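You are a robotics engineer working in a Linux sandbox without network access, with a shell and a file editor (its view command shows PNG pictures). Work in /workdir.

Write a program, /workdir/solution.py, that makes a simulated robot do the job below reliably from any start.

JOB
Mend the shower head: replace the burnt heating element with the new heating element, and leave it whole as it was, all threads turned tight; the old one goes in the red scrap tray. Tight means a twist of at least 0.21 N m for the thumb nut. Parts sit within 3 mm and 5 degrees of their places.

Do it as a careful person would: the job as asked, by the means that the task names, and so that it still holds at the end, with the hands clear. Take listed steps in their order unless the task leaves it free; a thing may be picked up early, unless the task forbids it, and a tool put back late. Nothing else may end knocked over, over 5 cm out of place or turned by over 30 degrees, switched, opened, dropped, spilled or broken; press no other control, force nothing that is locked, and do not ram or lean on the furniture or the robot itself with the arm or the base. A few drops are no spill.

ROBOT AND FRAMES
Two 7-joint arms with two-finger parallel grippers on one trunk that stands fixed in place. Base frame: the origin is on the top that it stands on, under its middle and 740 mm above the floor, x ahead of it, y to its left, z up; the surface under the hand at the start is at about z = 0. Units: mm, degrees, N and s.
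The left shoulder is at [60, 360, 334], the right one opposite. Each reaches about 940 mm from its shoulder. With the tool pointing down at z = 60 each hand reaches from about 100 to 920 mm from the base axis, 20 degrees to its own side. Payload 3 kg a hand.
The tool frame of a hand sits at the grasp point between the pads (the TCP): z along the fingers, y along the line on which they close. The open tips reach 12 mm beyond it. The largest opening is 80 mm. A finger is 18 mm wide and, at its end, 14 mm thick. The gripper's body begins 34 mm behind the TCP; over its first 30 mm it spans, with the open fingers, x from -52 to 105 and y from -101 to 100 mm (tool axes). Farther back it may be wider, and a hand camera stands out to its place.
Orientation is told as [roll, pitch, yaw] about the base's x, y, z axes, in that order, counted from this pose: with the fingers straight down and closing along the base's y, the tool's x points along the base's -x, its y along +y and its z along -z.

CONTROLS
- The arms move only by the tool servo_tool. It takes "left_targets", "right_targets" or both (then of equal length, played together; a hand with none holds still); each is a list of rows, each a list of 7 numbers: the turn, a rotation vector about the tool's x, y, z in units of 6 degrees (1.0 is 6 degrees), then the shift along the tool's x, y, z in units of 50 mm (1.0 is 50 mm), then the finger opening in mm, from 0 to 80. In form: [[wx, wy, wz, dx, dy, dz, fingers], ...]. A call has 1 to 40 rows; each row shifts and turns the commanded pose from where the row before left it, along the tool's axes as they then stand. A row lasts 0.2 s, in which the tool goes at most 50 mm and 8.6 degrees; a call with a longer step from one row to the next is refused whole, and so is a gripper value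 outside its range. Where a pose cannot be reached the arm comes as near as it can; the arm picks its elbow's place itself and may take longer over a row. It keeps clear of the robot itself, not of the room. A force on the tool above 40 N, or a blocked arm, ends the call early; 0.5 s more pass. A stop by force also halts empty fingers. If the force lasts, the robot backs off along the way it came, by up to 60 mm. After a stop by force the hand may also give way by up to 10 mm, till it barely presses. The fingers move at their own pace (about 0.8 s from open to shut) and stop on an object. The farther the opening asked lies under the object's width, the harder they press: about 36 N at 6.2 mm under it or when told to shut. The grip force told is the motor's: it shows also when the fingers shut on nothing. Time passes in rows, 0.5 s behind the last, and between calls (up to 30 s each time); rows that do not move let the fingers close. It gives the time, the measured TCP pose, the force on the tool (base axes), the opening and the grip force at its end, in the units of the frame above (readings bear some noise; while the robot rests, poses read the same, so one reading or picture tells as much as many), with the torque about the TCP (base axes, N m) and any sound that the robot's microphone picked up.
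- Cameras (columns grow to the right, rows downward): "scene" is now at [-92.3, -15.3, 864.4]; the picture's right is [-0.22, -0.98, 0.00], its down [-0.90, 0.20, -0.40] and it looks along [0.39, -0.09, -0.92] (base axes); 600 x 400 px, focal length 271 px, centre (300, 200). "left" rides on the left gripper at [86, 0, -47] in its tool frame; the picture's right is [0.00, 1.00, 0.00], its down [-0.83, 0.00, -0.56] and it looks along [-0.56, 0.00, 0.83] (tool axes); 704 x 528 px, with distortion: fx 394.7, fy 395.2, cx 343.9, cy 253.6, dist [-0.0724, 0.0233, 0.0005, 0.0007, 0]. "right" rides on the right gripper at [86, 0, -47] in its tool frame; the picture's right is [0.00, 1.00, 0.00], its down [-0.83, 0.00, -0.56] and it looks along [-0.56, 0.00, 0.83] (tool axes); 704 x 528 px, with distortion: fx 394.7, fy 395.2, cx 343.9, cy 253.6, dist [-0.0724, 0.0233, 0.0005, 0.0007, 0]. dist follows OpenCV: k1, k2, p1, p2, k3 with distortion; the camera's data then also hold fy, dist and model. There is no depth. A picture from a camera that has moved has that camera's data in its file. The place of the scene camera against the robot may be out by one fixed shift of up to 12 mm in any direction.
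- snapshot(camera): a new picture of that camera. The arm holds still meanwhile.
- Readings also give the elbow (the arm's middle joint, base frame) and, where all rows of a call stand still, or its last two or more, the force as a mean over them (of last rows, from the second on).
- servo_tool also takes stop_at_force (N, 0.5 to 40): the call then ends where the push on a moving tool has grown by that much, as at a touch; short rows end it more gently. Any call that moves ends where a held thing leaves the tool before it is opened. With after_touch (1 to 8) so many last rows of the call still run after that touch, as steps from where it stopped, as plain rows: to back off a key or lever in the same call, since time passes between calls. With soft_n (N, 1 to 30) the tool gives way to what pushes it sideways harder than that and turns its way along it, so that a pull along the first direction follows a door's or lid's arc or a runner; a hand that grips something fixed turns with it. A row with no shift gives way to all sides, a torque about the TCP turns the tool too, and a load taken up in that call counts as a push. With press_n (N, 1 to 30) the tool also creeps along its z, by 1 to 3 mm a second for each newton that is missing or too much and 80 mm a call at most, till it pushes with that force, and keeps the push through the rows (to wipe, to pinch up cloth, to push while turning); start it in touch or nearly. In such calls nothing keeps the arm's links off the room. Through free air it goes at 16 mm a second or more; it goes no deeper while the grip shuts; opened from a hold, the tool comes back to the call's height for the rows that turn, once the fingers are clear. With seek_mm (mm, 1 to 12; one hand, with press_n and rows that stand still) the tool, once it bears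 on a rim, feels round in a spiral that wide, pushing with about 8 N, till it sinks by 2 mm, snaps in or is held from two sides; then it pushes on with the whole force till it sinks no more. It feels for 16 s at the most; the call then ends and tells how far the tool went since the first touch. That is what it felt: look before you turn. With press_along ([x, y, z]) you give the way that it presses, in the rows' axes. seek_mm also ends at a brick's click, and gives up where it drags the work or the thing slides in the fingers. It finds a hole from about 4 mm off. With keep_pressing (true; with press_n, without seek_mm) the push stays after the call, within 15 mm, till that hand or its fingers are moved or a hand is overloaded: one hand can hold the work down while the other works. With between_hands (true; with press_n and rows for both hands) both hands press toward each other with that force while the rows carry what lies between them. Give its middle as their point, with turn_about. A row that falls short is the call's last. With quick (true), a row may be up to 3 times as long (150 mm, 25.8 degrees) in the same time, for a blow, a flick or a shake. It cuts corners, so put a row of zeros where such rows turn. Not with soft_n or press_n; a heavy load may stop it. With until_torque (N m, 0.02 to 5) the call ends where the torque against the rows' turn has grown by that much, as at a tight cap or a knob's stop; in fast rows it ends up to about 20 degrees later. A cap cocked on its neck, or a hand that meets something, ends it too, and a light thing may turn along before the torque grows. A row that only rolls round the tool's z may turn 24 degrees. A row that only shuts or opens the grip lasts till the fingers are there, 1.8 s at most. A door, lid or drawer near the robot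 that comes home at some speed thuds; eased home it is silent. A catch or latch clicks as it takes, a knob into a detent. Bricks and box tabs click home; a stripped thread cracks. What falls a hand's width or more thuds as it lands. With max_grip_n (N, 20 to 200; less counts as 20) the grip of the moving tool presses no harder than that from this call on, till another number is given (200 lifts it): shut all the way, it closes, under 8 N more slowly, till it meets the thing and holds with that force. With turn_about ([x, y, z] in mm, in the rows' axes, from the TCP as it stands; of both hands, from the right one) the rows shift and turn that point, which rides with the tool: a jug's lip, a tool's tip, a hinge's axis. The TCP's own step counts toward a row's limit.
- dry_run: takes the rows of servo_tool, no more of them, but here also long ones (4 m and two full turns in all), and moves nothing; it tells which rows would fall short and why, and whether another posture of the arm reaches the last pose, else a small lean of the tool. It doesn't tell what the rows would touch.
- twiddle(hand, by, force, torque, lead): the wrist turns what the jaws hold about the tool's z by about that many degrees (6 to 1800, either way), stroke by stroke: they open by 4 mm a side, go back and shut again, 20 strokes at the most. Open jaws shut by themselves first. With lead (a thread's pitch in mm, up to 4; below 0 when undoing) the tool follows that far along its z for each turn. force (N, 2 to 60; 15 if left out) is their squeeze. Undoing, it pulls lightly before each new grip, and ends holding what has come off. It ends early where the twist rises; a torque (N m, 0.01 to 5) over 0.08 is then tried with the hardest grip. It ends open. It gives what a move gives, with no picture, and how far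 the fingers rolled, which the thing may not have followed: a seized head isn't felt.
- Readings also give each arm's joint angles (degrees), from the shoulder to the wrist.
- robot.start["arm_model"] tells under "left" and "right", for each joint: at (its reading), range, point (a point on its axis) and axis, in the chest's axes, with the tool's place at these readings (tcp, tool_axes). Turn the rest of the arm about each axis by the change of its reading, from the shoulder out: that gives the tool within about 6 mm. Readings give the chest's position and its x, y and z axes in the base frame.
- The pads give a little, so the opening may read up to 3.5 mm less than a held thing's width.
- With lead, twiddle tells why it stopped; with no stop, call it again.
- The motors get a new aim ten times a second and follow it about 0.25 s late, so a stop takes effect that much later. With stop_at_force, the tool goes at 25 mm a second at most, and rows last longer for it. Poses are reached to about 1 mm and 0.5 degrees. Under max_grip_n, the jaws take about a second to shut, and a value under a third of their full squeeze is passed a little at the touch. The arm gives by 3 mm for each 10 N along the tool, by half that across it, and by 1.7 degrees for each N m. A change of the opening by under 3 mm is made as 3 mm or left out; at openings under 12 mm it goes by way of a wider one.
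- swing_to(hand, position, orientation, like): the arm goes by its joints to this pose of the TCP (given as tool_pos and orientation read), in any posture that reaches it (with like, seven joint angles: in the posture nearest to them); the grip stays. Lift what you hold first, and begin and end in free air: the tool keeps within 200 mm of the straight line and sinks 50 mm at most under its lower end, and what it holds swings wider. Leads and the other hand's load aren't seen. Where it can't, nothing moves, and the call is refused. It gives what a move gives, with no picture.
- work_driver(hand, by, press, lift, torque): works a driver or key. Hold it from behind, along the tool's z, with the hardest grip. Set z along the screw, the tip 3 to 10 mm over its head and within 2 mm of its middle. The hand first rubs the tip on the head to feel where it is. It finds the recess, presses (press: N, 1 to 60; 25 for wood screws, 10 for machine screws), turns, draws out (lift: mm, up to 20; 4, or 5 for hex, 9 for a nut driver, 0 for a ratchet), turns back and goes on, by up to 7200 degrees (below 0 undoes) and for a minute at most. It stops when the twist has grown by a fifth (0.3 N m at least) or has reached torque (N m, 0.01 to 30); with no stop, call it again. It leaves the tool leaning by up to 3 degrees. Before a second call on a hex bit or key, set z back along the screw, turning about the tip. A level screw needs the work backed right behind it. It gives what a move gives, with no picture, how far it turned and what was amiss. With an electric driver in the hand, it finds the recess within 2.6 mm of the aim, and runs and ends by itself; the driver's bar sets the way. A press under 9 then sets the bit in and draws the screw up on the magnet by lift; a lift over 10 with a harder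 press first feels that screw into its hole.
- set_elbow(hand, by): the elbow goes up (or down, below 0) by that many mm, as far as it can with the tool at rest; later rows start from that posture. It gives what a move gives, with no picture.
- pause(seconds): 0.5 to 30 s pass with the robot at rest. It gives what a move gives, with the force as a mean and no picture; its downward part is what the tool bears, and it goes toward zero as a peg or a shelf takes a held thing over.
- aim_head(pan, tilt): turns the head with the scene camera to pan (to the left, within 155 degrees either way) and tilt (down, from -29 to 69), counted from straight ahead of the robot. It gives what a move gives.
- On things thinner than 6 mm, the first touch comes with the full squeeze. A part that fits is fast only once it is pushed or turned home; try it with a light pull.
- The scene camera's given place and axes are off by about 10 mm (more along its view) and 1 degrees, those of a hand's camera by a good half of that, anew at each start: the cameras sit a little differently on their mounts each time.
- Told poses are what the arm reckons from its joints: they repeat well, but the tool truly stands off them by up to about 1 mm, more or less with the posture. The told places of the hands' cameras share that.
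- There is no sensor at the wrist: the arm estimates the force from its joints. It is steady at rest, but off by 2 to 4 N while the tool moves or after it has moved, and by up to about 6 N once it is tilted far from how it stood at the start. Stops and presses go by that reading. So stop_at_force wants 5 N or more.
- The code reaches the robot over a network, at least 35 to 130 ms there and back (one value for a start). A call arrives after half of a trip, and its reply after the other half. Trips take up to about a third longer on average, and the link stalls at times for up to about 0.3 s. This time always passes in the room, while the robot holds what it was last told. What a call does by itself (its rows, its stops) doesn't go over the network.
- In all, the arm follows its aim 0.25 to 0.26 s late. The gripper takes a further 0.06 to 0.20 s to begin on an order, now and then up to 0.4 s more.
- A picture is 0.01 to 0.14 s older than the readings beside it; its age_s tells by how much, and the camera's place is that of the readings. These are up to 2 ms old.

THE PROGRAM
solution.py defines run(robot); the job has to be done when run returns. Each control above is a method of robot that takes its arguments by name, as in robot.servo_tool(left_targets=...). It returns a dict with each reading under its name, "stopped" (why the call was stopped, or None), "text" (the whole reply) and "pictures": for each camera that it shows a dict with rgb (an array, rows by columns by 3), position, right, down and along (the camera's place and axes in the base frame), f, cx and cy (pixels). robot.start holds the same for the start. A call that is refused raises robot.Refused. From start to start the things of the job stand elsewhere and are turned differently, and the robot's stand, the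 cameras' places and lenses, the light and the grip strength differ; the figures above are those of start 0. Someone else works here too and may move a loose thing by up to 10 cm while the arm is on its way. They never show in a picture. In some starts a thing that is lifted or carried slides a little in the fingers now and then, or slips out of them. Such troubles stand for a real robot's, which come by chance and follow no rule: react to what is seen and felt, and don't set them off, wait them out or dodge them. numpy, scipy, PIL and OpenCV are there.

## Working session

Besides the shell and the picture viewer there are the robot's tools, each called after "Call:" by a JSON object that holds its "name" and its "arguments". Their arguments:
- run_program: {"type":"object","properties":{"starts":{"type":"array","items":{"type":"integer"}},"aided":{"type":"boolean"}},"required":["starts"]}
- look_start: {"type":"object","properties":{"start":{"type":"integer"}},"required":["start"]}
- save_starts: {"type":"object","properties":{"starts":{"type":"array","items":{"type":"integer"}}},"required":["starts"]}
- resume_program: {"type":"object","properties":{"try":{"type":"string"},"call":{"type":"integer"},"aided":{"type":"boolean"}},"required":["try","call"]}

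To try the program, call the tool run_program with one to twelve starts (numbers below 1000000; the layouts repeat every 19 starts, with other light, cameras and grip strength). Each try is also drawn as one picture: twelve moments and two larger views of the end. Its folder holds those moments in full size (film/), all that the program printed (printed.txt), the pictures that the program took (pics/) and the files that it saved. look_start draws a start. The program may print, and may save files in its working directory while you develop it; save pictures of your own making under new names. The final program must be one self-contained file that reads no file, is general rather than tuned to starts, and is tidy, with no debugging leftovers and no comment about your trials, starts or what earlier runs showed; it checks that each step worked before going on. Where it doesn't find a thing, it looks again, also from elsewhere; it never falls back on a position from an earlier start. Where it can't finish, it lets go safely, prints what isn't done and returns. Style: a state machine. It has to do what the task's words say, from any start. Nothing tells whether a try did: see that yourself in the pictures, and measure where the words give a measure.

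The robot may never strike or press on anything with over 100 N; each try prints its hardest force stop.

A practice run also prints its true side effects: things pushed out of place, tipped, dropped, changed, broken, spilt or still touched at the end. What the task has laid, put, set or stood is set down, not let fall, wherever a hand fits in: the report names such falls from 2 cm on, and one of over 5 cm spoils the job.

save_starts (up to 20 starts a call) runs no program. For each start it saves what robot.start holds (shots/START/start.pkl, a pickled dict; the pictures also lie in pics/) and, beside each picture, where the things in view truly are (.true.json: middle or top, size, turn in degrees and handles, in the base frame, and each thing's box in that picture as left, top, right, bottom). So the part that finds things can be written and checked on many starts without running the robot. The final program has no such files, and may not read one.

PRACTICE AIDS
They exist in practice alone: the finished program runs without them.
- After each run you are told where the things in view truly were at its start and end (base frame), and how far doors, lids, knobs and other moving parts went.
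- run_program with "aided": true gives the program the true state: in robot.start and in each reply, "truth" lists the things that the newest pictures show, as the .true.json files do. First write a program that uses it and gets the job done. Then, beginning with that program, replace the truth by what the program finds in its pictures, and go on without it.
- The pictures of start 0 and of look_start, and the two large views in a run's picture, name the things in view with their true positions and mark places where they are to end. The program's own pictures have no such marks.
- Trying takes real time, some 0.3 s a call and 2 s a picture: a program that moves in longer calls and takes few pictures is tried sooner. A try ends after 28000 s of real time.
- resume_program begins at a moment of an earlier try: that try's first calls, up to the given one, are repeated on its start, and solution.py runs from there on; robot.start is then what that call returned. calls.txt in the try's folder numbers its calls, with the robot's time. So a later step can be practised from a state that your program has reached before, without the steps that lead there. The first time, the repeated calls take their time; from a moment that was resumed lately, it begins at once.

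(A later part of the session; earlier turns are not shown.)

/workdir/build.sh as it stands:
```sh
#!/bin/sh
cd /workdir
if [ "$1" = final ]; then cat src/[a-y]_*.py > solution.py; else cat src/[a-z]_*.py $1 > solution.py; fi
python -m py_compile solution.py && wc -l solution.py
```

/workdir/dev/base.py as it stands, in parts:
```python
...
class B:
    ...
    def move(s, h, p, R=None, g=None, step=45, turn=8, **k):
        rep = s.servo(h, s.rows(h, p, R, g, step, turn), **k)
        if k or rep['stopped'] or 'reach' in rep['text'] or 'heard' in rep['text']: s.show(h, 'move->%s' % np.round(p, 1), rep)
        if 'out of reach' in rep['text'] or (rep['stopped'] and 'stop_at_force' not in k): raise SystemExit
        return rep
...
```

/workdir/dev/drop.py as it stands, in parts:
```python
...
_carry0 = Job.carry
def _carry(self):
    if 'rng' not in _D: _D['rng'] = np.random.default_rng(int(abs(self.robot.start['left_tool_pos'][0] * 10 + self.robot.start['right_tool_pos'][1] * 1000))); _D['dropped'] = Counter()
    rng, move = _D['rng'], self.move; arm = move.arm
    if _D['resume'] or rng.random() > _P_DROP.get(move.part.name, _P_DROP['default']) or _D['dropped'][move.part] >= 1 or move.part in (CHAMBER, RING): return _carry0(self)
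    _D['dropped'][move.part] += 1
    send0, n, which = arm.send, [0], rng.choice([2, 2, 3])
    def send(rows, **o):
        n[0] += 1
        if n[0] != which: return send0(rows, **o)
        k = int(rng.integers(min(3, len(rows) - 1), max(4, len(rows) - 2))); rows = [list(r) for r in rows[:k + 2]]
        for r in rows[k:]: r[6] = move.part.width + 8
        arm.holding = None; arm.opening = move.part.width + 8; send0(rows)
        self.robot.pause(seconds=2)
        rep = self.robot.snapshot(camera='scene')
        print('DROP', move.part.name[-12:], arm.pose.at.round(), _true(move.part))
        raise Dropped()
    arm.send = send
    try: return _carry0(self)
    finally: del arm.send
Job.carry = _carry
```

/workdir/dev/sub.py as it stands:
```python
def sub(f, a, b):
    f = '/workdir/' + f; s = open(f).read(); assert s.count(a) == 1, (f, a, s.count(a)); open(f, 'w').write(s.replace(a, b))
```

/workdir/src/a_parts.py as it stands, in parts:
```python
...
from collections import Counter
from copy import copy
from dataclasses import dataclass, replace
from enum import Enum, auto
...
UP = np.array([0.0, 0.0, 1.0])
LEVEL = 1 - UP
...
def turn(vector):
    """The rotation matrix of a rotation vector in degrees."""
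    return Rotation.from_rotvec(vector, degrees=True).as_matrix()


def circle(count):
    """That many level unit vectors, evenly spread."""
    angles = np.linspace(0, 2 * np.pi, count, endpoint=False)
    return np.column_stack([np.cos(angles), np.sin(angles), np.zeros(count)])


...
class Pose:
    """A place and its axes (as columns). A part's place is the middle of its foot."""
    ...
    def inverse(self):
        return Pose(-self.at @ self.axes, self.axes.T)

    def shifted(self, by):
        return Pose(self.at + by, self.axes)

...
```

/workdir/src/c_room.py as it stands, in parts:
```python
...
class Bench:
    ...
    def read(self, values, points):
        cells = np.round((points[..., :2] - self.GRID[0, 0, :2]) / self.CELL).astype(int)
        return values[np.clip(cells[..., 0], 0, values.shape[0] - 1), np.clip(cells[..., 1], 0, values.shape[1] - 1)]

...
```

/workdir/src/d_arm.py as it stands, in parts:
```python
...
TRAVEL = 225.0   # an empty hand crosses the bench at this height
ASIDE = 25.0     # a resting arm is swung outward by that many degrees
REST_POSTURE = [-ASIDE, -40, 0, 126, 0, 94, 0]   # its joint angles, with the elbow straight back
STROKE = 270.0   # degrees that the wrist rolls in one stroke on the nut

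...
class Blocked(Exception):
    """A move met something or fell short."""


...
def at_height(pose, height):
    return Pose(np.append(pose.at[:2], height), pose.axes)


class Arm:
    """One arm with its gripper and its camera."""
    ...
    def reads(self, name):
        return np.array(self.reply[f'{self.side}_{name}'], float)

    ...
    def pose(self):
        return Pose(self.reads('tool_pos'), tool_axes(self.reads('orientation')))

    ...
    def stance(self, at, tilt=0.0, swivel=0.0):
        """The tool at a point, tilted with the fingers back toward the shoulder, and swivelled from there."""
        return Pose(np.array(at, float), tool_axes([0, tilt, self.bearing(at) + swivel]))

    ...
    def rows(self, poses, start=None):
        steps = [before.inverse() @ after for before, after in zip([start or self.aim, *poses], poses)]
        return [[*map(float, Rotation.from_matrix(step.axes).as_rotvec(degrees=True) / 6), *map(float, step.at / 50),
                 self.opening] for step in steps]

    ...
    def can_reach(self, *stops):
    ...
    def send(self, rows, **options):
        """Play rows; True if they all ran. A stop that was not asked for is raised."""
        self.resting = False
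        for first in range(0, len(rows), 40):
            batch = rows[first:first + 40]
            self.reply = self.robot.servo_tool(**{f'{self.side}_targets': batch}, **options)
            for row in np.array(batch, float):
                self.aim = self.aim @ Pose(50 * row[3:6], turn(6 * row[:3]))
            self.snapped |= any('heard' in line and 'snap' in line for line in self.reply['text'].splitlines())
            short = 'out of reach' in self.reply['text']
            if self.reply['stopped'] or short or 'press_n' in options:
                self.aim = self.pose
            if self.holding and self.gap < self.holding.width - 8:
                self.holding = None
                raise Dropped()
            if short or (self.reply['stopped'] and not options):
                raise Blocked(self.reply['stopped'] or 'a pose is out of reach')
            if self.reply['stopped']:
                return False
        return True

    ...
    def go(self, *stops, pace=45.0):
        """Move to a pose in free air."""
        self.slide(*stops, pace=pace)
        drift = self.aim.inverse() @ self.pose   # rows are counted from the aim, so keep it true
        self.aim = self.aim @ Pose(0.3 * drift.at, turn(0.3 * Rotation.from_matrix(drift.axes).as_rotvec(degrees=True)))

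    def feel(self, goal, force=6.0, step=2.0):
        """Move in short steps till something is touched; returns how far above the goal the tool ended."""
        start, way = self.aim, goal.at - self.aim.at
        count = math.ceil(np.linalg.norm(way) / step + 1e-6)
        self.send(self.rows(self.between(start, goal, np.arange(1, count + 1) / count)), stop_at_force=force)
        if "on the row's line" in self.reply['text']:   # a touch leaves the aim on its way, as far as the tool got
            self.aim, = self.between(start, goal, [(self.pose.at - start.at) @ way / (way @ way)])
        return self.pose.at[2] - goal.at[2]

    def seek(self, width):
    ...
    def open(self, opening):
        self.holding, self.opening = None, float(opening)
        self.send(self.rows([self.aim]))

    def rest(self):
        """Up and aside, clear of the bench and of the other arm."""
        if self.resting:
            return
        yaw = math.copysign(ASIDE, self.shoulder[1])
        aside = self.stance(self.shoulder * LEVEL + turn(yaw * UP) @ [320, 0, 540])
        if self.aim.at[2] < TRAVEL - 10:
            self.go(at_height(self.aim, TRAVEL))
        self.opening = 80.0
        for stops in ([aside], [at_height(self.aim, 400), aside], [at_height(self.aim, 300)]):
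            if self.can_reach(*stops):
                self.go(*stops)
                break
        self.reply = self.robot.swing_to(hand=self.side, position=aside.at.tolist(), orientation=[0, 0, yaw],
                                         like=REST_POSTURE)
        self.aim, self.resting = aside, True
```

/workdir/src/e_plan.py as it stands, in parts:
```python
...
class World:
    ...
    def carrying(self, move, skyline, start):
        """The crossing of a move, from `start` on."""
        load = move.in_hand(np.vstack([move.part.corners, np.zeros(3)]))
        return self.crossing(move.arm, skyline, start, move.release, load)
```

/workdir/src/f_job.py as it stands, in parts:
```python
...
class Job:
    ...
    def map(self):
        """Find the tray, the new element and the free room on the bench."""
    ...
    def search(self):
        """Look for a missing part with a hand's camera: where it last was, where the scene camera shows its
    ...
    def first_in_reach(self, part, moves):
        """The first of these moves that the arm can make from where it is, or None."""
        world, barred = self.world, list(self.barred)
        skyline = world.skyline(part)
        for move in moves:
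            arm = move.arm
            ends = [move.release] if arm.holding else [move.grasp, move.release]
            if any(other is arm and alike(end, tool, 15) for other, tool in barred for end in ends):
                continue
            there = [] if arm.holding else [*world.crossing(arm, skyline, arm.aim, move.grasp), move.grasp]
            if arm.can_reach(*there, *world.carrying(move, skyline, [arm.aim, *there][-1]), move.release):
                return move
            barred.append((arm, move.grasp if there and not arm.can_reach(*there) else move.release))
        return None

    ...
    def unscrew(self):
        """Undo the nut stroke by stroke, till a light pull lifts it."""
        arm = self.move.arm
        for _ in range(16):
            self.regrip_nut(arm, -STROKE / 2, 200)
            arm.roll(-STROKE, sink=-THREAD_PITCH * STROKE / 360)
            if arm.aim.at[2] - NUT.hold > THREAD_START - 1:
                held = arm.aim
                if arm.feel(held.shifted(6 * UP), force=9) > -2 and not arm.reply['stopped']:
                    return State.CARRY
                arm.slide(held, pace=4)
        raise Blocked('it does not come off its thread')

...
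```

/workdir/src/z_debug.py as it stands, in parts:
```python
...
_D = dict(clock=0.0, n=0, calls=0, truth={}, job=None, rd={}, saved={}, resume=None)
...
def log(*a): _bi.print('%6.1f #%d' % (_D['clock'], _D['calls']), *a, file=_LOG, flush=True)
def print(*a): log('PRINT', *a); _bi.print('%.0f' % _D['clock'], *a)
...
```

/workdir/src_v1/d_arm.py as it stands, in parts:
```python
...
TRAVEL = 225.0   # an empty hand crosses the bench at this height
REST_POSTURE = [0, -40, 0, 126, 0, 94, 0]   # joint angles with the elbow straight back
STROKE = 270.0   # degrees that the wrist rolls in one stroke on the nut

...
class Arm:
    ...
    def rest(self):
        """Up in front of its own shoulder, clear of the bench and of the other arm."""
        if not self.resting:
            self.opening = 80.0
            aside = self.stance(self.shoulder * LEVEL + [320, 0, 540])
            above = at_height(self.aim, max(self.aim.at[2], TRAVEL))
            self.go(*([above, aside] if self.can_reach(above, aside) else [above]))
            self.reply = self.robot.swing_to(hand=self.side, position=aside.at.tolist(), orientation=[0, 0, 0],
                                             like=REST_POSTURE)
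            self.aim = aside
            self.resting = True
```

```bash
cd /workdir; cat > dev/apperr.py <<'EOF'
import sys,glob,re,numpy as np
for g in sys.argv[1:]:
    E=[]
    for f in glob.glob('/workdir/runs/%s_*/log.txt'%g):
        L=open(f).read().split('\n')
        for i,l in enumerate(L):
            if '  move ' in l and 'APPROACH' in L[i+1]:
                t=np.array(re.search(r'\[([^\]]*)\]',l).group(1).split(),float)+[0,0,75]
                j=i+2
                while j+1<len(L) and ' p [' in L[j+1] and 'snap' not in L[j+1]: j+=1
                if ' p [' in L[j] and 'reach' not in L[j]:
                    p=np.array(re.search(r' p \[([^\]]*)\]',L[j]).group(1).split(','),float); E.append(np.linalg.norm(p-t))
    E=np.array(E); print(g,len(E),np.percentile(E,[50,75,90,97,100]).round(1))
EOF
python dev/apperr.py 043 045; grep -rh "swing" runs/00*/printed.txt runs/01*/printed.txt runs/02*/printed.txt runs/03*/printed.txt | cut -c1-400 | head -5; grep -h "swing" runs/04[35]*/log.txt | sed 's/.*\] //' | sort | uniq -c | sort -rn | head -4 | cut -c1-200
```

```text
043 150 [0.9 1.3 2.2 3.2 3.8]
045 22 [0.9 1.1 3.2 4.  4.8]
    255 
```

```bash
cd /workdir; cat > /tmp/e.py <<'EOF'
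import sys; sys.path.insert(0,'/workdir/dev')
from sub import sub
sub('src/d_arm.py', '''        drift = self.aim.inverse() @ self.pose   # rows are counted from the aim, so keep it true
        self.aim = self.aim @ Pose(0.3 * drift.at, turn(0.3 * Rotation.from_matrix(drift.axes).as_rotvec(degrees=True)))
''', '''        # Rows count from the aim, so keep it true: a small drift is mostly friction, a large one is the aim's error.
        drift = self.aim.inverse() @ self.pose
        share = 1 - 0.7 / max(1.0, np.linalg.norm(drift.at))
        self.aim = self.aim @ Pose(share * drift.at, turn(0.3 * rotation_vector(drift.axes)))
''')
sub('src/d_arm.py', "*map(float, Rotation.from_matrix(step.axes).as_rotvec(degrees=True) / 6), *map(float, step.at / 50),\n                 self.opening] for step in steps]",
 "*map(float, rotation_vector(step.axes) / 6), *map(float, step.at / 50), self.opening]\n                for step in steps]")
sub('src/a_parts.py', '''def circle(count):''', '''def rotation_vector(axes):
    return Rotation.from_matrix(axes).as_rotvec(degrees=True)


def circle(count):''')
sub('src/d_arm.py', "returns how far above the goal the tool ended.", "returns how far short of the goal that was.")
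sub('src/d_arm.py', "        return self.pose.at[2] - goal.at[2]\n", "        return math.dist(self.aim.at, goal.at)\n")
sub('src/f_job.py', "if arm.feel(held.shifted(6 * UP), force=9) > -2 and not arm.reply['stopped']:", "if arm.feel(held.shifted(6 * UP), force=9) < 1:")
sub('src/d_arm.py', '''    """A move met something or fell short."""
''', '''    """A move could not be made."""


class OutOfReach(Blocked):
    """The arm came only near the pose."""
''')
sub('src/d_arm.py', '''            if short or (self.reply['stopped'] and not options):
                raise Blocked(self.reply['stopped'] or 'a pose is out of reach')
            if self.reply['stopped']:
''', '''            if self.reply['stopped'] and not options:
                raise Blocked(self.reply['stopped'])
            if short:
                raise OutOfReach('a pose is out of reach')
            if self.reply['stopped']:
''')
sub('src/d_arm.py', '''        if self.aim.at[2] < TRAVEL - 10:
            self.go(at_height(self.aim, TRAVEL))
        self.opening = 80.0
        for stops in ([aside], [at_height(self.aim, 400), aside], [at_height(self.aim, 300)]):
            if self.can_reach(*stops):
                self.go(*stops)
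                break
''', '''        with suppress(OutOfReach):
            if self.aim.at[2] < TRAVEL - 10:
                self.go(at_height(self.aim, TRAVEL))
        self.opening = 80.0
        with suppress(OutOfReach):
            for stops in ([aside], [at_height(self.aim, 400), aside], [at_height(self.aim, 300)]):
                if self.can_reach(*stops):
                    self.go(*stops)
                    break
''')
sub('src/a_parts.py', "from copy import copy\n", "from contextlib import suppress\nfrom copy import copy\n")
sub('src/f_job.py', '''            if arm.can_reach(*there, *world.carrying(move, skyline, [arm.aim, *there][-1]), move.release):
''', '''            onward = [*world.carrying(move, skyline, [arm.aim, *there][-1]), move.release]
            if arm.can_reach(*there, *onward, at_height(move.release, TRAVEL)):
''')
sub('dev/drop.py', '''    arm.send = send
    try: return _carry0(self)
    finally: del arm.send
''', '''    _D['hook'] = send
    try: return _carry0(self)
    finally: _D['hook'] = None
_send0 = Arm.send
Arm.send = lambda self, rows, **o: _D['hook'](rows, **o) if _D.get('hook') else _send0(self, rows, **o)
''')
sub('dev/drop.py', "send0, n, which = arm.send, [0]", "send0, n, which = (lambda rows, **o: _send0(arm, rows, **o)), [0]")
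EOF
python /tmp/e.py; cat > /tmp/p.py <<'EOF'

def run(robot):
    global ASIDE, REST_POSTURE
    L, R = Arm(robot, 'left'), Arm(robot, 'right')
    for a in (-10, 0, 12, 25, 40):
        ASIDE = abs(a); REST_POSTURE[0] = -a
        if a < 0: ASIDE = 0; REST_POSTURE[:] = [25, -40, -35, 126, -20, 94, 0]
        if a == 0: REST_POSTURE[:] = [0, -40, 0, 126, 0, 94, 0]
        for arm in (L, R): arm.resting = False; arm.rest()
        R.go(R.stance([330, -50, 240]))
        out = []
        for x in (130, 170, 230, 330):
            row = ''
            for y in (140, 180, 220, 260, 300, 340):
                row += str(sum(R.can_reach(R.stance([x, y, TRAVEL], t, s)) for t, s in ((0, 75), (0, 0), (0, -75), (47, -75), (47, 0))))
            out.append(row)
        _bi.print(a, out, L.reads('elbow'))
EOF
./build.sh /tmp/p.py
```

```text
1601 solution.py
```

Call:
{"name": "run_program", "arguments": {"starts": [5], "aided": true}}

```text
start 5: the program crashed; ended at 8 s after 6 calls; force stops 0; side effects: none; picture: runs/046_start5/film.png
truly, at the start (base frame, mm): heating element middle [302.0, 185.0, 21.0], turned -169.0 degrees; spray head middle [220.0, 40.0, 120.0], turned -90.0 degrees; thumb nut middle [220.0, 40.0, 158.0], turned -90.0 degrees; end cap middle [220.0, 40.0, 175.0], turned -90.0 degrees; scrap top [270.0, -260.0, 4.0], turned -90.0 degrees; putty tin middle [590.0, -480.0, 146.0], turned -90.0 degrees; shower leaflet middle [537.0, 51.0, 133.0], turned -92.0 degrees; washer tin middle [590.0, 500.0, 159.0], turned -90.0 degrees
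truly, at the end (base frame, mm): heating element middle [302.0, 185.0, 21.0], turned -169.0 degrees; spray head middle [220.0, 40.0, 120.0], turned -90.0 degrees; thumb nut middle [220.0, 40.0, 158.0], turned -90.0 degrees; end cap middle [220.0, 40.0, 175.0], turned -90.0 degrees; scrap top [270.0, -260.0, 4.0], turned -90.0 degrees
Traceback (most recent call last):
  File "solution.py", line 1594, in run
    R.go(R.stance([330, -50, 240]))
         ~~~~~~~~^^^^^^^^^^^^^^^^^
  File "solution.py", line 645, in stance
    return Pose(np.array(at, float), tool_axes([0, tilt, self.bearing(at) + swivel]))
                                                         ~~~~~~~~~~~~^^^^
  File "solution.py", line 641, in bearing
    return np.degrees(np.arctan2(at[..., 1] - self.shoulder[1], at[..., 0] - self.shoulder[0]))
                                 ~~^^^^^^^^
TypeError: list indices must be integers or slices, not tuple
```

```bash
cd /workdir; sed -i 's/R.stance(\[330, -50, 240\])/R.stance(np.array([330, -50, 240]))/; s/R.stance(\[x, y, TRAVEL\]/R.stance(np.array([x, y, TRAVEL])/' /tmp/p.py; ./build.sh /tmp/p.py
```

```text
1601 solution.py
```

Call:
{"name": "run_program", "arguments": {"starts": [5], "aided": true}}

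```text
start 5: the program ran to its end; ended at 80 s after 635 calls; force stops 0; side effects: none; picture: runs/047_start5/film.png
truly, at the start (base frame, mm): heating element middle [302.0, 185.0, 21.0], turned -169.0 degrees; spray head middle [220.0, 40.0, 120.0], turned -90.0 degrees; thumb nut middle [220.0, 40.0, 158.0], turned -90.0 degrees; end cap middle [220.0, 40.0, 175.0], turned -90.0 degrees; scrap top [270.0, -260.0, 4.0], turned -90.0 degrees; putty tin middle [590.0, -480.0, 146.0], turned -90.0 degrees; shower leaflet middle [537.0, 51.0, 133.0], turned -92.0 degrees; washer tin middle [590.0, 500.0, 159.0], turned -90.0 degrees
truly, at the end (base frame, mm): heating element middle [302.0, 185.0, 21.0], turned -169.0 degrees; spray head middle [220.0, 40.0, 120.0], turned -90.0 degrees; thumb nut middle [220.0, 40.0, 158.0], turned -90.0 degrees; end cap middle [220.0, 40.0, 175.0], turned -90.0 degrees; scrap top [270.0, -260.0, 4.0], turned -90.0 degrees; shower leaflet middle [537.0, 51.0, 133.0], turned -92.0 degrees; red scrap tray middle [270.0, -260.0, 14.0], turned -90.0 degrees
-10 ['542100', '554321', '555442', '554444'] [-70.1 452.  619. ]
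0 ['431000', '543221', '555444', '554444'] [-81.9 360.  628.1]
12 ['320000', '442111', '555334', '554444'] [-80.1 333.  628. ]
25 ['310000', '431000', '554221', '554444'] [-69.1 300.  627.8]
40 ['210000', '431000', '554221', '554444'] [-55.  274.  627.7]
```

```bash
cd /workdir; cat > /tmp/e.py <<'EOF'
import sys; sys.path.insert(0,'/workdir/dev')
from sub import sub
sub('src/d_arm.py', '''ASIDE = 25.0     # a resting arm is swung outward by that many degrees
REST_POSTURE = [-ASIDE, -40, 0, 126, 0, 94, 0]   # its joint angles, with the elbow straight back
''', '''REST_POSTURE = [0, -40, 0, 126, 0, 94, 0]   # joint angles with the elbow straight back
''')
sub('src/d_arm.py', '''        """Up and aside, clear of the bench and of the other arm."""
        if self.resting:
            return
        yaw = math.copysign(ASIDE, self.shoulder[1])
        aside = self.stance(self.shoulder * LEVEL + turn(yaw * UP) @ [320, 0, 540])
''', '''        """Up in front of its own shoulder, clear of the bench and of the other arm."""
        if self.resting:
            return
        aside = self.stance(self.shoulder * LEVEL + [320, 0, 540])
''')
sub('src/d_arm.py', "orientation=[0, 0, yaw],", "orientation=[0, 0, 0],")
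EOF
python /tmp/e.py; ./build.sh dev/drop.py
```

```text
1609 solution.py
```

Call:
{"name": "run_program", "arguments": {"starts": [9,13], "aided": true}}

```text
start 9: the program ran to its end; ended at 722 s after 394 calls; force stops 1, the hardest at 40 N; side effects: none; picture: runs/048_start9/film.png
truly, at the start (base frame, mm): heating element middle [319.0, 299.0, 21.0], turned 25.0 degrees; spray head middle [220.0, 40.0, 120.0], turned -90.0 degrees; thumb nut middle [220.0, 40.0, 158.0], turned -90.0 degrees; end cap middle [220.0, 40.0, 175.0], turned -90.0 degrees; scrap top [270.0, -260.0, 4.0], turned -90.0 degrees; shower leaflet middle [529.0, 11.0, 133.0], turned -92.0 degrees; washer tin middle [590.0, 500.0, 159.0], turned -90.0 degrees; putty tin middle [590.0, -480.0, 146.0], turned -90.0 degrees
truly, at the end (base frame, mm): spray head middle [220.0, 40.0, 120.0], turned -120.0 degrees; thumb nut middle [414.0, -53.0, 15.0], turned -165.0 degrees; end cap middle [189.0, -121.0, 9.0], turned -73.0 degrees; burnt heating element middle [261.0, -256.0, 25.0], turned -46.0 degrees; scrap top [269.0, -260.0, 4.0], turned -90.0 degrees
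71 DROP end cap [220.  40. 204.] TRUE [220.0, 40.0, 176.0] foot 167.0 tilt 0
71 end cap: it slipped out of the fingers
235 DROP thumb nut [221.  39. 204.] TRUE [414.0, -53.0, 15.0] foot -6.0 tilt 90
235 thumb nut: it slipped out of the fingers
280 DROP spray head [ 404. -348.  272.] TRUE [427.0, -282.0, 32.0] foot 0.0 tilt 0
280 spray head: it slipped out of the fingers
310 DROP ilter screen [220.  40. 210.] TRUE [220.0, 40.0, 126.0] foot 118.0 tilt 0
310 filter screen: it slipped out of the fingers
722 no hand can get at the thumb nut
722 Given up: no hand can get at the thumb nut.
722 Not in the head: thumb nut, end cap

start 13: the program ran to its end; ended at 3680 s after 2577 calls; force stops 16, the hardest at 40 N; side effects: none; picture: runs/048_start13/film.png
truly, at the start (base frame, mm): heating element middle [384.0, 290.0, 21.0], turned -13.0 degrees; spray head middle [270.0, -10.0, 120.0], turned -90.0 degrees; thumb nut middle [270.0, -10.0, 158.0], turned -90.0 degrees; end cap middle [270.0, -10.0, 175.0], turned -90.0 degrees; scrap top [320.0, -310.0, 4.0], turned -90.0 degrees; washer tin middle [640.0, 450.0, 159.0], turned -90.0 degrees; putty tin middle [640.0, -530.0, 146.0], turned -90.0 degrees; shower leaflet middle [560.0, -9.0, 133.0], turned -92.0 degrees; red scrap tray middle [320.0, -310.0, 14.0], turned -90.0 degrees; grease tin middle [640.0, 580.0, 139.0], turned -90.0 degrees
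truly, at the end (base frame, mm): spray head middle [270.0, -9.0, 120.0], turned 142.0 degrees; thumb nut middle [212.0, -75.0, 6.0], turned -28.0 degrees; end cap middle [369.0, 160.0, 9.0], turned -122.0 degrees; burnt heating element middle [316.0, -310.0, 25.0], turned -152.0 degrees; scrap top [320.0, -310.0, 4.0], turned -90.0 degrees
ilt 0
356 filter screen: it slipped out of the fingers
428 heating chamber with its seal ring: it slipped out of the fingers
506 DROP ting element [271.  -9. 220.] TRUE [271.0, -10.0, 83.0] foot 62.0 tilt 0
506 burnt heating element: it slipped out of the fingers
726 spray head: it slipped out of the fingers
891 thumb nut: stopped in row 1 (right hand): the force on the tool passed its limit at 40 N (the readings are from after the stop); the commanded pose is now the measured one
894 thumb nut: stopped in row 1 (right hand): the force on the tool passed its limit at 40 N (the readings are from after the stop); the commanded pose is now the measured one
1343 thumb nut: stopped in row 1 (left hand): the force on the tool passed its limit at 40 N (the readings are from after the stop); the commanded pose is now the measured one
1544 thumb nut: stopped in row 1 (left hand): the force on the tool passed its limit at 40 N (the readings are from after the stop); the commanded pose is now the measured one
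1818 thumb nut: stopped in row 1 (left hand): the force on the tool passed its limit at 40 N (the readings are from after the stop); the commanded pose is now the measured one
1819 thumb nut: stopped in row 1 (left hand): the force on the tool passed its limit at 40 N (the readings are from after the stop); the commanded pose is now the measured one
2063 thumb nut: stopped in row 1 (right hand): the force on the tool passed its limit at 40 N (the readings are from after the stop); the commanded pose is now the measured one
2689 thumb nut: it does not come tight
2920 thumb nut: stopped in row 1 (right hand): the force on the tool passed its limit at 40 N (the readings are from after the stop); the commanded pose is now the measured one
2922 thumb nut: stopped in row 1 (right hand): the force on the tool passed its limit at 40 N (the readings are from after the stop); the commanded pose is now the measured one
3262 thumb nut: stopped in row 1 (left hand): the force on the tool passed its limit at 40 N (the readings are from after the stop); the commanded pose is now the measured one
3558 thumb nut: stopped in row 1 (left hand): the force on the tool passed its limit at 40 N (the readings are from after the stop); the commanded pose is now the measured one
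3661 thumb nut: it slipped out of the fingers
3680 no hand can get at the thumb nut
3680 no hand can get at the thumb nut
3680 Given up: no hand can get at the thumb nut.
3680 Not in the head: thumb nut, end cap
```

```bash
cd /workdir; grep -h "PRINT\|  move " runs/048_start13/log.txt | sed 's/heating chamber with its seal ring/core/; s/  */ /g' | cut -c1-140 | head -40;  dev/lg 048 13 815 900 150 | head -60
```

```text
 51.3 #40 move end cap BENCH right [270.5 -9.1 180. ] [0. 0.] -> [350. 180. 14.] [ 0. -15.] cost 214 cpu 1.7
 70.4 #48 PRINT DROP end cap [270. -9. 204.] TRUE [270.0, -10.0, 176.0] foot 167.0 tilt 0
 70.4 #48 PRINT end cap: it slipped out of the fingers
 86.2 #62 move end cap BENCH right [271. -10. 180.1] [0. 0.] -> [370. 160. 14.] [ 0. -30.] cost 215 cpu 1.7
 129.5 #82 move thumb nut BENCH right [270.5 -9.1 165.7] [0. 0.] -> [270. 160. 13.7] [ 0. -15.] cost 178 cpu 1.1
 235.8 #140 PRINT DROP thumb nut [270. -9. 204.] TRUE [233.0, 19.0, 144.0] foot 138.0 tilt 180
 235.8 #140 PRINT thumb nut: it slipped out of the fingers
 254.5 #154 move thumb nut BENCH right [233.4 19.7 152.2] [ 0. 45.] -> [270. 160. 13.7] [ 0. -15.] cost 401 cpu 1.0
 295.9 #174 move spray head BENCH right [270.5 -9.1 152.2] [0. 0.] -> [ 450. -480. 64.2] [0. 0.] cost 503 cpu 0.8
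 338.4 #193 move filter screen BENCH right [270.5 -9.1 137.3] [47. 0.] -> [150. 140. 19.3] [ 47. -45.] cost 277 cpu 0.6
 356.3 #201 PRINT DROP ilter screen [270. -9. 209.] TRUE [269.0, -10.0, 126.0] foot 118.0 tilt 0
 356.3 #201 PRINT filter screen: it slipped out of the fingers
 371.6 #215 move filter screen BENCH right [269.6 -9.5 137.1] [47. 0.] -> [150. 140. 19.3] [ 47. -45.] cost 278 cpu 0.6
 411.8 #235 move core BENCH left [270.5 -9.1 99. ] [47. 15.] -> [ 190. -160. 37.] [47. 30.] cost 198 cpu 0.4
 427.9 #241 PRINT core: it slipped out of the fingers
 444.8 #255 move core BENCH left [271.1 -9.2 98.7] [47. 15.] -> [ 190. -160. 37.] [47. 30.] cost 198 cpu 0.4
 487.8 #275 move burnt heating element TRAY right [270.5 -9.1 99. ] [47. -5.] -> [ 317. -310. 41.] [ 47. -10.] cost 313 cpu 0.1
 505.9 #283 PRINT DROP ting element [271. -9. 220.] TRUE [271.0, -10.0, 83.0] foot 62.0 tilt 0
 505.9 #283 PRINT burnt heating element: it slipped out of the fingers
 519.9 #296 move burnt heating element TRAY right [271.3 -9.4 98.9] [ 47. -10.] -> [ 317. -310. 41.] [ 47. -10.] cost 317 cpu 0.1
 559.8 #316 move new heating element ROD left [386.3 297.2 36. ] [47. 80.] -> [270.5 -9.1 98. ] [47. 20.] cost 392 cpu 0.1
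 613.4 #341 move core ROD left [ 189.7 -159.5 37. ] [47. 25.] -> [270.5 -9.1 99. ] [47. 15.] cost 194 cpu 0.1
 668.6 #366 move filter screen ROD right [149. 140.4 19.3] [ 47. -45.] -> [270.5 -9.1 137.3] [47. 0.] cost 280 cpu 0.1
 712.4 #388 move spray head ROD right [ 449.8 -478.5 64.2] [0. 0.] -> [270.5 -9.1 152.2] [0. 0.] cost 502 cpu 0.1
 725.7 #394 PRINT spray head: it slipped out of the fingers
 739.3 #408 move spray head ROD right [ 449.6 -476.9 64.2] [0. 0.] -> [270.5 -9.1 152.2] [0. 0.] cost 500 cpu 0.1
 786.3 #430 move thumb nut ROD right [270.5 161. 13.7] [ 0. -15.] -> [270.5 -9.1 165.7] [0. 0.] cost 179 cpu 0.1
 891.3 #510 PRINT thumb nut: stopped in row 1 (right hand): the force on the tool passed its limit at 40 N (the readings are from after the 
 893.6 #512 PRINT thumb nut: stopped in row 1 (right hand): the force on the tool passed its limit at 40 N (the readings are from after the 
 919.4 #532 move thumb nut BENCH left [270.9 -9.2 165.5] [0. 0.] -> [ 170. -140. 13.7] [0. 0.] cost 165 cpu 0.3
1027.9 #588 move thumb nut ROD left [ 170.9 -139.5 13.7] [0. 0.] -> [270.5 -9.1 165.7] [0. 0.] cost 164 cpu 0.1
1342.7 #870 PRINT thumb nut: stopped in row 1 (left hand): the force on the tool passed its limit at 40 N (the readings are from after the s
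1360.3 #886 move thumb nut BENCH left [271.7 -9.6 165.6] [ 0. -15.] -> [ 170. -140. 13.7] [0. 0.] cost 175 cpu 0.2
1469.0 #942 move thumb nut ROD left [ 171.4 -139.8 13.7] [0. 0.] -> [270.5 -9.1 165.7] [ 0. -30.] cost 181 cpu 0.1
1543.5 #995 PRINT thumb nut: stopped in row 1 (left hand): the force on the tool passed its limit at 40 N (the readings are from after the s
1561.2 #1011 move thumb nut BENCH left [271.2 -10.7 165.6] [ 0. -15.] -> [ 170. -140. 13.7] [0. 0.] cost 175 cpu 0.3
1661.8 #1062 move thumb nut ROD left [ 170.5 -140.4 13.7] [0. 0.] -> [270.5 -9.1 165.7] [ 0. 30.] cost 183 cpu 0.1
1817.5 #1185 PRINT thumb nut: stopped in row 1 (left hand): the force on the tool passed its limit at 40 N (the readings are from after the 
1819.0 #1187 PRINT thumb nut: stopped in row 1 (left hand): the force on the tool passed its limit at 40 N (the readings are from after the 
1835.7 #1202 move thumb nut BENCH right [271.1 -11.3 165.4] [ 0. -15.] -> [190. 140. 13.7] [0. 0.] cost 180 cpu 0.3
 815.5 #442 r 6 p [270.0,-8.9,166.1] o [-0.2,0.1,-165.6] F [-0.7,-0.1,0.1] Tz 0.01 gap 43.3 
 816.2 #443 r 1 p [270.1,-8.9,166.1] o [-0.2,0.1,-165.9] F [-0.6,-0.1,0.0] Tz 0.02 gap 43.3 
 817.8 #444 r 1 {'max_grip_n': 28.0} p [270.4,-9.3,166.0] o [-0.1,0.0,-166.0] F [-1.2,-3.5,-0.6] Tz 0.07 gap 29.3 
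 821.2 #445 r 12 {'until_torque': 0.35} p [270.3,-9.1,165.9] o [0.0,0.0,-75.8] F [0.4,-2.9,4.6] Tz -0.05 gap 29.3 
 822.6 #446 r 1 p [270.2,-9.0,165.9] o [0.0,0.0,-75.8] F [0.1,-0.5,1.3] Tz -0.06 gap 43.3 
 825.0 #447 r 9 p [270.3,-8.4,164.8] o [0.2,0.0,119.4] F [0.2,0.7,-0.1] Tz -0.01 gap 43.3 
 826.2 #448 r 3 p [270.3,-8.6,164.5] o [0.2,0.0,104.1] F [-0.6,0.4,0.1] Tz 0.0 gap 43.3 
 827.5 #449 r 1 {'max_grip_n': 28.0} p [270.3,-8.7,164.5] o [0.2,0.0,104.2] F [-0.7,0.4,0.2] Tz 0.01 gap 29.3 
 828.3 #450 r 1 p [270.3,-8.7,164.5] o [0.2,0.0,101.3] F [0.9,0.0,-0.2] Tz -0.01 gap 29.3 
 829.1 #451 r 1 p [270.3,-8.7,164.5] o [0.2,0.0,98.1] F [-0.4,-0.1,0.3] Tz -0.07 gap 29.3 
 829.9 #452 r 1 p [270.3,-8.7,164.5] o [0.2,0.0,95.4] F [0.1,-0.2,0.0] Tz -0.12 gap 29.3 
 830.7 #453 r 1 p [270.3,-8.7,164.5] o [0.2,0.0,92.1] F [0.2,-0.6,-0.7] Tz -0.17 gap 29.3 
 831.5 #454 r 1 p [270.3,-8.7,164.5] o [0.2,0.0,89.3] F [-0.1,0.1,-0.4] Tz -0.1 gap 29.3 
 832.2 #455 r 1 p [270.2,-8.7,164.5] o [0.2,0.0,86.1] F [0.2,-0.4,-0.8] Tz -0.13 gap 29.3 
 833.0 #456 r 1 p [270.1,-8.6,164.5] o [0.2,0.0,82.9] F [-0.3,-1.1,-0.4] Tz -0.08 gap 29.3 
 833.8 #457 r 1 p [270.1,-8.6,164.5] o [0.2,0.0,80.4] F [1.0,0.0,-0.4] Tz 0.01 gap 29.3 
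 834.6 #458 r 1 p [270.1,-8.6,164.5] o [0.2,0.0,77.3] F [1.6,0.0,0.6] Tz -0.03 gap 29.3 
 835.3 #459 r 1 p [270.2,-8.7,164.5] o [0.2,0.0,74.2] F [0.5,-0.7,0.1] Tz -0.15 gap 29.3 
 836.1 #460 r 1 p [270.2,-8.7,164.5] o [0.2,0.0,71.2] F [0.5,-0.4,0.0] Tz -0.03 gap 29.3 
 836.9 #461 r 1 p [270.1,-8.6,164.5] o [0.2,0.0,68.0] F [-0.5,0.8,0.6] Tz 0.06 gap 29.3 
 837.7 #462 r 1 p [270.0,-8.6,164.5] o [0.2,0.0,65.3] F [0.6,-1.1,0.4] Tz 0.06 gap 29.3 
 838.5 #463 r 1 p [270.1,-8.6,164.5] o [0.2,0.0,62.4] F [1.2,-0.3,0.1] Tz -0.07 gap 29.3 
 839.2 #464 r 1 p [270.2,-8.7,164.5] o [0.2,0.0,59.2] F [0.4,0.0,-0.5] Tz -0.09 gap 29.3 
 840.0 #465 r 1 p [270.2,-8.7,164.5] o [0.2,0.0,56.2] F [0.3,-0.5,0.2] Tz -0.08 gap 29.3 
 840.8 #466 r 1 p [270.3,-8.7,164.5] o [0.2,0.0,53.4] F [-0.9,0.3,-0.4] Tz -0.05 gap 29.3 
 841.6 #467 r 1 p [270.3,-8.7,164.5] o [0.2,0.0,50.2] F [-0.8,-1.2,0.1] Tz -0.11 gap 29.3 
 842.3 #468 r 1 p [270.3,-8.8,164.5] o [0.2,0.0,47.4] F [0.4,-0.2,-0.3] Tz -0.02 gap 29.3 
 843.1 #469 r 1 p [270.3,-8.8,164.5] o [0.2,0.0,44.1] F [0.8,-0.3,-0.8] Tz 0.1 gap 29.3 
 844.1 #470 r 1 p [270.3,-8.8,164.4] o [0.2,0.0,44.1] F [0.7,-0.5,-0.8] Tz 0.1 gap 43.3 
 846.1 #471 r 7 p [270.4,-8.5,165.0] o [-0.2,0.0,-165.7] F [0.0,0.1,-0.1] Tz 0.02 gap 43.3 
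 846.9 #472 r 1 p [270.3,-8.8,165.7] o [-0.2,0.0,-165.7] F [0.5,0.4,-0.5] Tz -0.03 gap 43.3 
 848.2 #473 r 1 {'max_grip_n': 28.0} p [270.4,-9.3,165.7] o [-0.2,0.0,-165.7] F [0.2,0.4,-1.4] Tz 0.04 gap 31.2 
 851.2 #474 r 12 {'until_torque': 0.35} p [270.4,-10.2,165.2] o [-0.2,0.0,-76.2] F [0.5,-5.8,4.4] Tz 0.13 gap 29.3 
 853.0 #475 r 1 p [270.3,-10.1,165.2] o [-0.2,0.0,-76.3] F [1.1,-1.2,-0.2] Tz 0.12 gap 43.3 
 855.4 #476 r 9 p [270.5,-8.9,164.7] o [0.2,0.1,119.4] F [0.5,-0.4,-0.3] Tz -0.03 gap 43.3 
 856.6 #477 r 3 p [270.5,-9.1,164.0] o [0.2,0.1,104.3] F [0.2,0.5,0.4] Tz -0.07 gap 43.3 
 858.0 #478 r 1 {'max_grip_n': 28.0} p [270.4,-9.1,163.9] o [0.2,0.1,104.2] F [0.9,0.6,0.4] Tz -0.08 gap 29.3 
 858.8 #479 r 1 p [270.3,-9.1,163.9] o [0.2,0.2,101.4] F [0.8,0.2,0.9] Tz -0.02 gap 29.3 
 859.5 #480 r 1 p [270.3,-9.1,163.9] o [0.2,0.2,98.2] F [-0.1,-0.1,-0.3] Tz -0.01 gap 29.3 
 860.3 #481 r 1 p [270.3,-9.2,163.9] o [0.2,0.2,95.1] F [-0.3,0.3,0.7] Tz -0.01 gap 29.3 
 861.1 #482 r 1 p [270.3,-9.2,163.9] o [0.2,0.2,91.9] F [0.0,0.9,-1.1] Tz -0.04 gap 29.3 
 861.9 #483 r 1 p [270.3,-9.2,163.9] o [0.2,0.2,89.1] F [0.7,0.2,-1.4] Tz -0.06 gap 29.3 
 862.6 #484 r 1 p [270.3,-9.2,163.9] o [0.2,0.2,86.3] F [0.7,-1.0,-0.5] Tz 0.06 gap 29.3 
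 863.4 #485 r 1 p [270.2,-9.2,163.9] o [0.2,0.2,83.1] F [0.4,0.3,-0.2] Tz 0.0 gap 29.3 
 864.2 #486 r 1 p [270.1,-9.1,163.9] o [0.2,0.2,80.3] F [0.7,0.8,-0.8] Tz -0.07 gap 29.3 
 865.0 #487 r 1 p [270.1,-9.1,163.9] o [0.2,0.2,77.1] F [0.0,0.2,-0.4] Tz -0.11 gap 29.3 
 865.8 #488 r 1 p [270.1,-9.2,163.9] o [0.2,0.2,74.1] F [0.2,-1.0,-0.1] Tz -0.12 gap 29.3 
 866.5 #489 r 1 p [270.1,-9.2,163.9] o [0.2,0.2,71.2] F [1.3,-0.4,-0.3] Tz -0.02 gap 29.3 
 867.3 #490 r 1 p [270.1,-9.2,163.9] o [0.2,0.2,68.0] F [-0.4,-0.2,-0.8] Tz 0.02 gap 29.3 
 868.1 #491 r 1 p [270.0,-9.2,163.9] o [0.2,0.2,65.3] F [-0.2,-0.1,0.0] Tz -0.02 gap 29.3 
 868.9 #492 r 1 p [270.0,-9.1,163.9] o [0.2,0.2,62.1] F [0.0,-0.6,-1.0] Tz -0.06 gap 29.3 
 869.6 #493 r 1 p [270.1,-9.1,163.9] o [0.2,0.2,59.2] F [-0.2,0.5,0.1] Tz -0.03 gap 29.3 
 870.5 #494 r 1 p [270.3,-9.2,163.9] o [0.2,0.2,56.0] F [0.1,0.5,-0.7] Tz -0.11 gap 29.3 
 871.3 #495 r 1 p [270.2,-9.3,163.9] o [0.2,0.2,53.1] F [0.4,0.6,-1.6] Tz -0.09 gap 29.3 
 872.1 #496 r 1 p [270.2,-9.3,163.9] o [0.2,0.2,50.0] F [0.1,0.0,-0.4] Tz 0.05 gap 29.3 
 872.9 #497 r 1 p [270.2,-9.2,163.9] o [0.2,0.1,47.1] F [0.9,0.2,-0.9] Tz -0.06 gap 29.3 
 873.6 #498 r 1 p [270.3,-9.2,163.9] o [0.2,0.1,44.2] F [0.7,0.8,0.3] Tz -0.08 gap 29.3 
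 874.8 #499 r 1 p [270.2,-9.2,163.9] o [0.2,0.1,44.2] F [0.4,0.7,0.4] Tz -0.08 gap 43.3 
 876.8 #500 r 7 p [270.3,-9.1,163.9] o [0.0,0.0,-165.3] F [0.9,-0.7,-1.3] Tz -0.02 gap 43.3 
 877.6 #501 r 1 p [270.3,-9.2,165.3] o [0.0,0.0,-165.7] F [0.0,0.3,-1.5] Tz 0.03 gap 43.3 
```

```bash
cd /workdir; dev/lg 048 13 786 815 150; dev/lg 048 13 877 920 200 | head -24 | cut -c1-190;  dev/lg 048 13 1027 1075 130 | head -20
```

```text
 786.3 #428 swing r [380.1,-360.4,539.7] [0.2,-40.4,-0.2,124.9,0.0,95.5,-0.2] 
 786.3 #429 CHOOSE 
 786.3 #430 move thumb nut ROD right [270.5 161. 13.7] [ 0. -15.] -> [270.5 -9.1 165.7] [0. 0.] cost 179 cpu 0.1
 786.3 #430 APPROACH thumb nut
 792.8 #431 r 26 p [269.9,161.0,88.7] o [0.1,0.1,52.9] F [-0.2,-0.3,-0.6] Tz -0.01 gap 47.9 
 792.8 #432 best thumb nut [270.4 160.9 5.9] lean 0 0.99(0.50 0.99 0.00) | [264.4 155.1 15.6] lean 90 0.70(0.27 0.87 0.01) TRUE [270.0,160.0,6.0] foot
 792.8 #432 GRASP thumb nut
 796.9 #433 r 17 {'saf': 10} p [270.2,161.1,23.9] o [0.1,0.0,52.9] F [0.8,-0.7,1.2] Tz -0.04 gap 47.9 
 798.7 #434 r 6 {'saf': 10} p [270.4,161.3,14.0] o [0.1,0.0,52.9] F [-0.1,-0.4,0.2] Tz 0.07 gap 47.9 
 800.4 #435 r 1 {'max_grip_n': 200} p [270.4,161.3,14.1] o [0.1,0.0,52.9] F [-0.2,-0.3,0.5] Tz 0.08 gap 29.3 
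 800.4 #435 CARRY thumb nut
 802.2 #436 r 6 p [270.3,161.0,25.8] o [0.1,0.0,52.9] F [-0.5,-0.5,-1.7] Tz -0.1 gap 29.3 
 805.0 #437 r 11 p [269.7,160.9,204.4] o [0.1,0.0,52.9] F [1.0,0.2,-2.6] Tz -0.07 gap 29.3 
 807.1 #438 r 8 p [270.4,-8.6,204.4] o [-0.2,0.2,59.0] F [0.0,0.6,-1.4] Tz -0.08 gap 29.3 
 807.1 #438 FIT thumb nut
 808.5 #439 r 4 p [270.4,-8.7,200.9] o [0.1,-0.2,59.0] F [0.2,1.1,0.3] Tz 0.02 gap 29.3 
 812.7 #440 r 18 {'saf': 6.0} p [269.9,-9.2,166.2] o [0.1,-0.2,59.0] F [-0.3,-0.5,0.4] Tz 0.02 gap 29.3 
 812.7 #440 SCREW thumb nut
 813.7 #441 r 1 p [269.9,-9.2,166.2] o [0.1,-0.2,59.0] F [-0.1,-0.6,1.0] Tz 0.03 gap 43.3 
 877.6 #501 r 1 p [270.3,-9.2,165.3] o [0.0,0.0,-165.7] F [0.0,0.3,-1.5] Tz 0.03 gap 43.3 
 879.0 #502 r 1 {'max_grip_n': 28.0} p [270.5,-9.4,165.3] o [0.0,0.0,-165.7] F [0.0,0.2,-0.3] Tz -0.01 gap 31.2 
 882.4 #503 r 12 {'until_torque': 0.35} p [270.5,-9.6,164.2] o [-0.2,-0.2,-75.9] F [-0.4,0.1,0.7] Tz -0.09 gap 29.3 
 883.6 #504 r 1 p [270.5,-9.7,164.2] o [-0.2,-0.2,-75.9] F [-0.2,0.0,0.4] Tz -0.08 gap 43.3 
 886.1 #505 r 9 p [270.4,-9.1,164.3] o [0.2,0.0,119.6] F [0.4,0.0,-0.6] Tz 0.03 gap 43.3 
 887.3 #506 r 3 p [270.2,-9.1,163.9] o [0.2,0.0,104.2] F [0.1,-0.6,0.4] Tz -0.07 gap 43.3 
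 888.8 #507 r 1 {'max_grip_n': 28.0} p [270.1,-9.1,163.9] o [0.3,0.0,104.3] F [-0.3,-0.9,0.8] Tz -0.05 gap 29.3 
 889.5 #508 r 1 p [270.0,-9.2,164.0] o [-0.2,0.1,101.1] F [-0.5,1.0,0.8] Tz -0.13 gap 29.3 
 890.3 #509 r 1 p [269.8,-9.4,164.1] o [-0.1,0.1,98.0] F [0.1,0.4,0.7] Tz -0.02 gap 29.3 
 891.3 #510 r 1 p [269.7,-9.3,164.4] o [0.0,0.2,95.8] F [0.3,-0.1,-0.2] Tz -0.02 gap 29.3 stopped in row 1 (right hand): the force on the tool passed its limit at 40 N (the readings are from
 891.3 #510 PRINT thumb nut: stopped in row 1 (right hand): the force on the tool passed its limit at 40 N (the readings are from after the stop); 
 891.3 #510 BACK_OFF thumb nut
 892.1 #511 r 40 {'saf': 6.0} p [269.6,-9.5,164.2] o [-0.1,0.2,95.8] F [1.0,0.2,0.1] Tz -0.03 gap 29.3 stopped in row 2 (right hand): the force on the tool passed its limit at 40 N (the read
 893.6 #512 r 1 p [269.5,-9.8,164.1] o [-0.1,0.3,95.7] F [1.1,-0.4,0.1] Tz -0.06 gap 48.3 stopped in row 1 (right hand): the force on the tool passed its limit at 40 N (the readings are from
 893.6 #512 PRINT thumb nut: stopped in row 1 (right hand): the force on the tool passed its limit at 40 N (the readings are from after the stop); 
 893.6 #512 BACK_OFF thumb nut
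 894.6 #513 r 1 p [269.3,-8.8,164.5] o [-0.1,0.3,95.7] F [1.4,-0.4,-0.5] Tz -0.02 gap 48.3 
 894.6 #513 LOOK_ROUND thumb nut
 896.0 #514 r 4 p [269.5,-9.1,225.4] o [-0.1,0.3,95.7] F [0.5,0.4,-0.9] Tz -0.07 gap 48.3 
 899.5 #516 r 14 p [381.0,-360.0,540.2] o [0.3,0.0,0.0] F [0.0,0.1,-0.4] Tz -0.14 gap 80.2 
 900.7 #517 swing r [379.8,-360.1,540.3] [-0.4,-40.5,0.1,124.9,0.3,95.6,-0.4] 
 900.7 #518 CHOOSE 
 900.7 #518 SEARCH 
 905.8 #521 r 20 p [270.8,160.9,249.7] o [-0.4,30.0,67.7] F [1.0,0.6,-1.4] Tz -0.16 gap 80.2 
1027.9 #586 swing l [380.2,359.4,539.8] [0.1,-40.5,0.0,125.0,0.0,95.4,0.1] 
1027.9 #587 CHOOSE 
1027.9 #588 move thumb nut ROD left [ 170.9 -139.5 13.7] [0. 0.] -> [270.5 -9.1 165.7] [0. 0.] cost 164 cpu 0.1
1027.9 #588 APPROACH thumb nut
1034.6 #589 l 27 p [171.1,-139.4,88.6] o [0.1,0.1,-77.6] F [0.6,-1.0,-0.7] Tz 0.07 gap 47.9 
1034.6 #590 best thumb nut [ 170.8 -139.4 5.9] lean 0 0.94(0.44 1.00 0.00) | [ 170.5 -129.5 15.6] lean 90 0.67(0.30 0.82 0.07) TRU
1034.6 #590 GRASP thumb nut
1038.8 #591 l 17 {'saf': 10} p [171.2,-139.7,23.6] o [0.2,0.2,-77.6] F [0.5,-0.2,0.2] Tz 0.21 gap 47.9 
1040.6 #592 l 6 {'saf': 10} p [171.0,-139.7,13.6] o [0.1,0.1,-77.6] F [0.2,-0.1,0.1] Tz 0.05 gap 47.9 
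1041.8 #593 l 1 {'max_grip_n': 200} p [171.1,-139.8,14.0] o [0.2,0.1,-77.6] F [0.1,-0.1,0.0] Tz -0.01 gap 31.2 
1041.8 #593 CARRY thumb nut
1043.5 #594 l 6 p [171.1,-139.3,25.6] o [0.2,0.1,-77.6] F [-0.3,0.3,-2.5] Tz 0.02 gap 31.2 
1046.3 #595 l 11 p [171.6,-139.6,204.2] o [0.1,0.1,-77.6] F [1.8,0.4,-0.5] Tz -0.02 gap 31.2 
1048.3 #596 l 7 p [271.0,-8.9,204.8] o [-0.1,-0.1,-60.1] F [1.2,-0.4,-2.1] Tz 0.11 gap 31.2 
1048.3 #596 FIT thumb nut
1049.7 #597 l 4 p [269.8,-9.6,200.2] o [-0.1,-0.1,-60.1] F [1.4,-0.3,-1.5] Tz 0.04 gap 31.2 
1053.9 #598 l 18 {'saf': 6.0} p [270.3,-10.1,165.7] o [-0.1,-0.1,-60.1] F [1.0,0.1,0.2] Tz 0.09 gap 31.2 
1053.9 #598 SCREW thumb nut
1054.9 #599 l 1 p [270.3,-10.1,165.7] o [-0.1,-0.1,-60.1] F [0.8,0.4,0.5] Tz 0.1 gap 43.3 
1057.5 #600 l 6 p [270.1,-9.9,165.8] o [0.3,0.0,74.7] F [1.5,-0.3,-1.7] Tz 0.12 gap 43.3 
```

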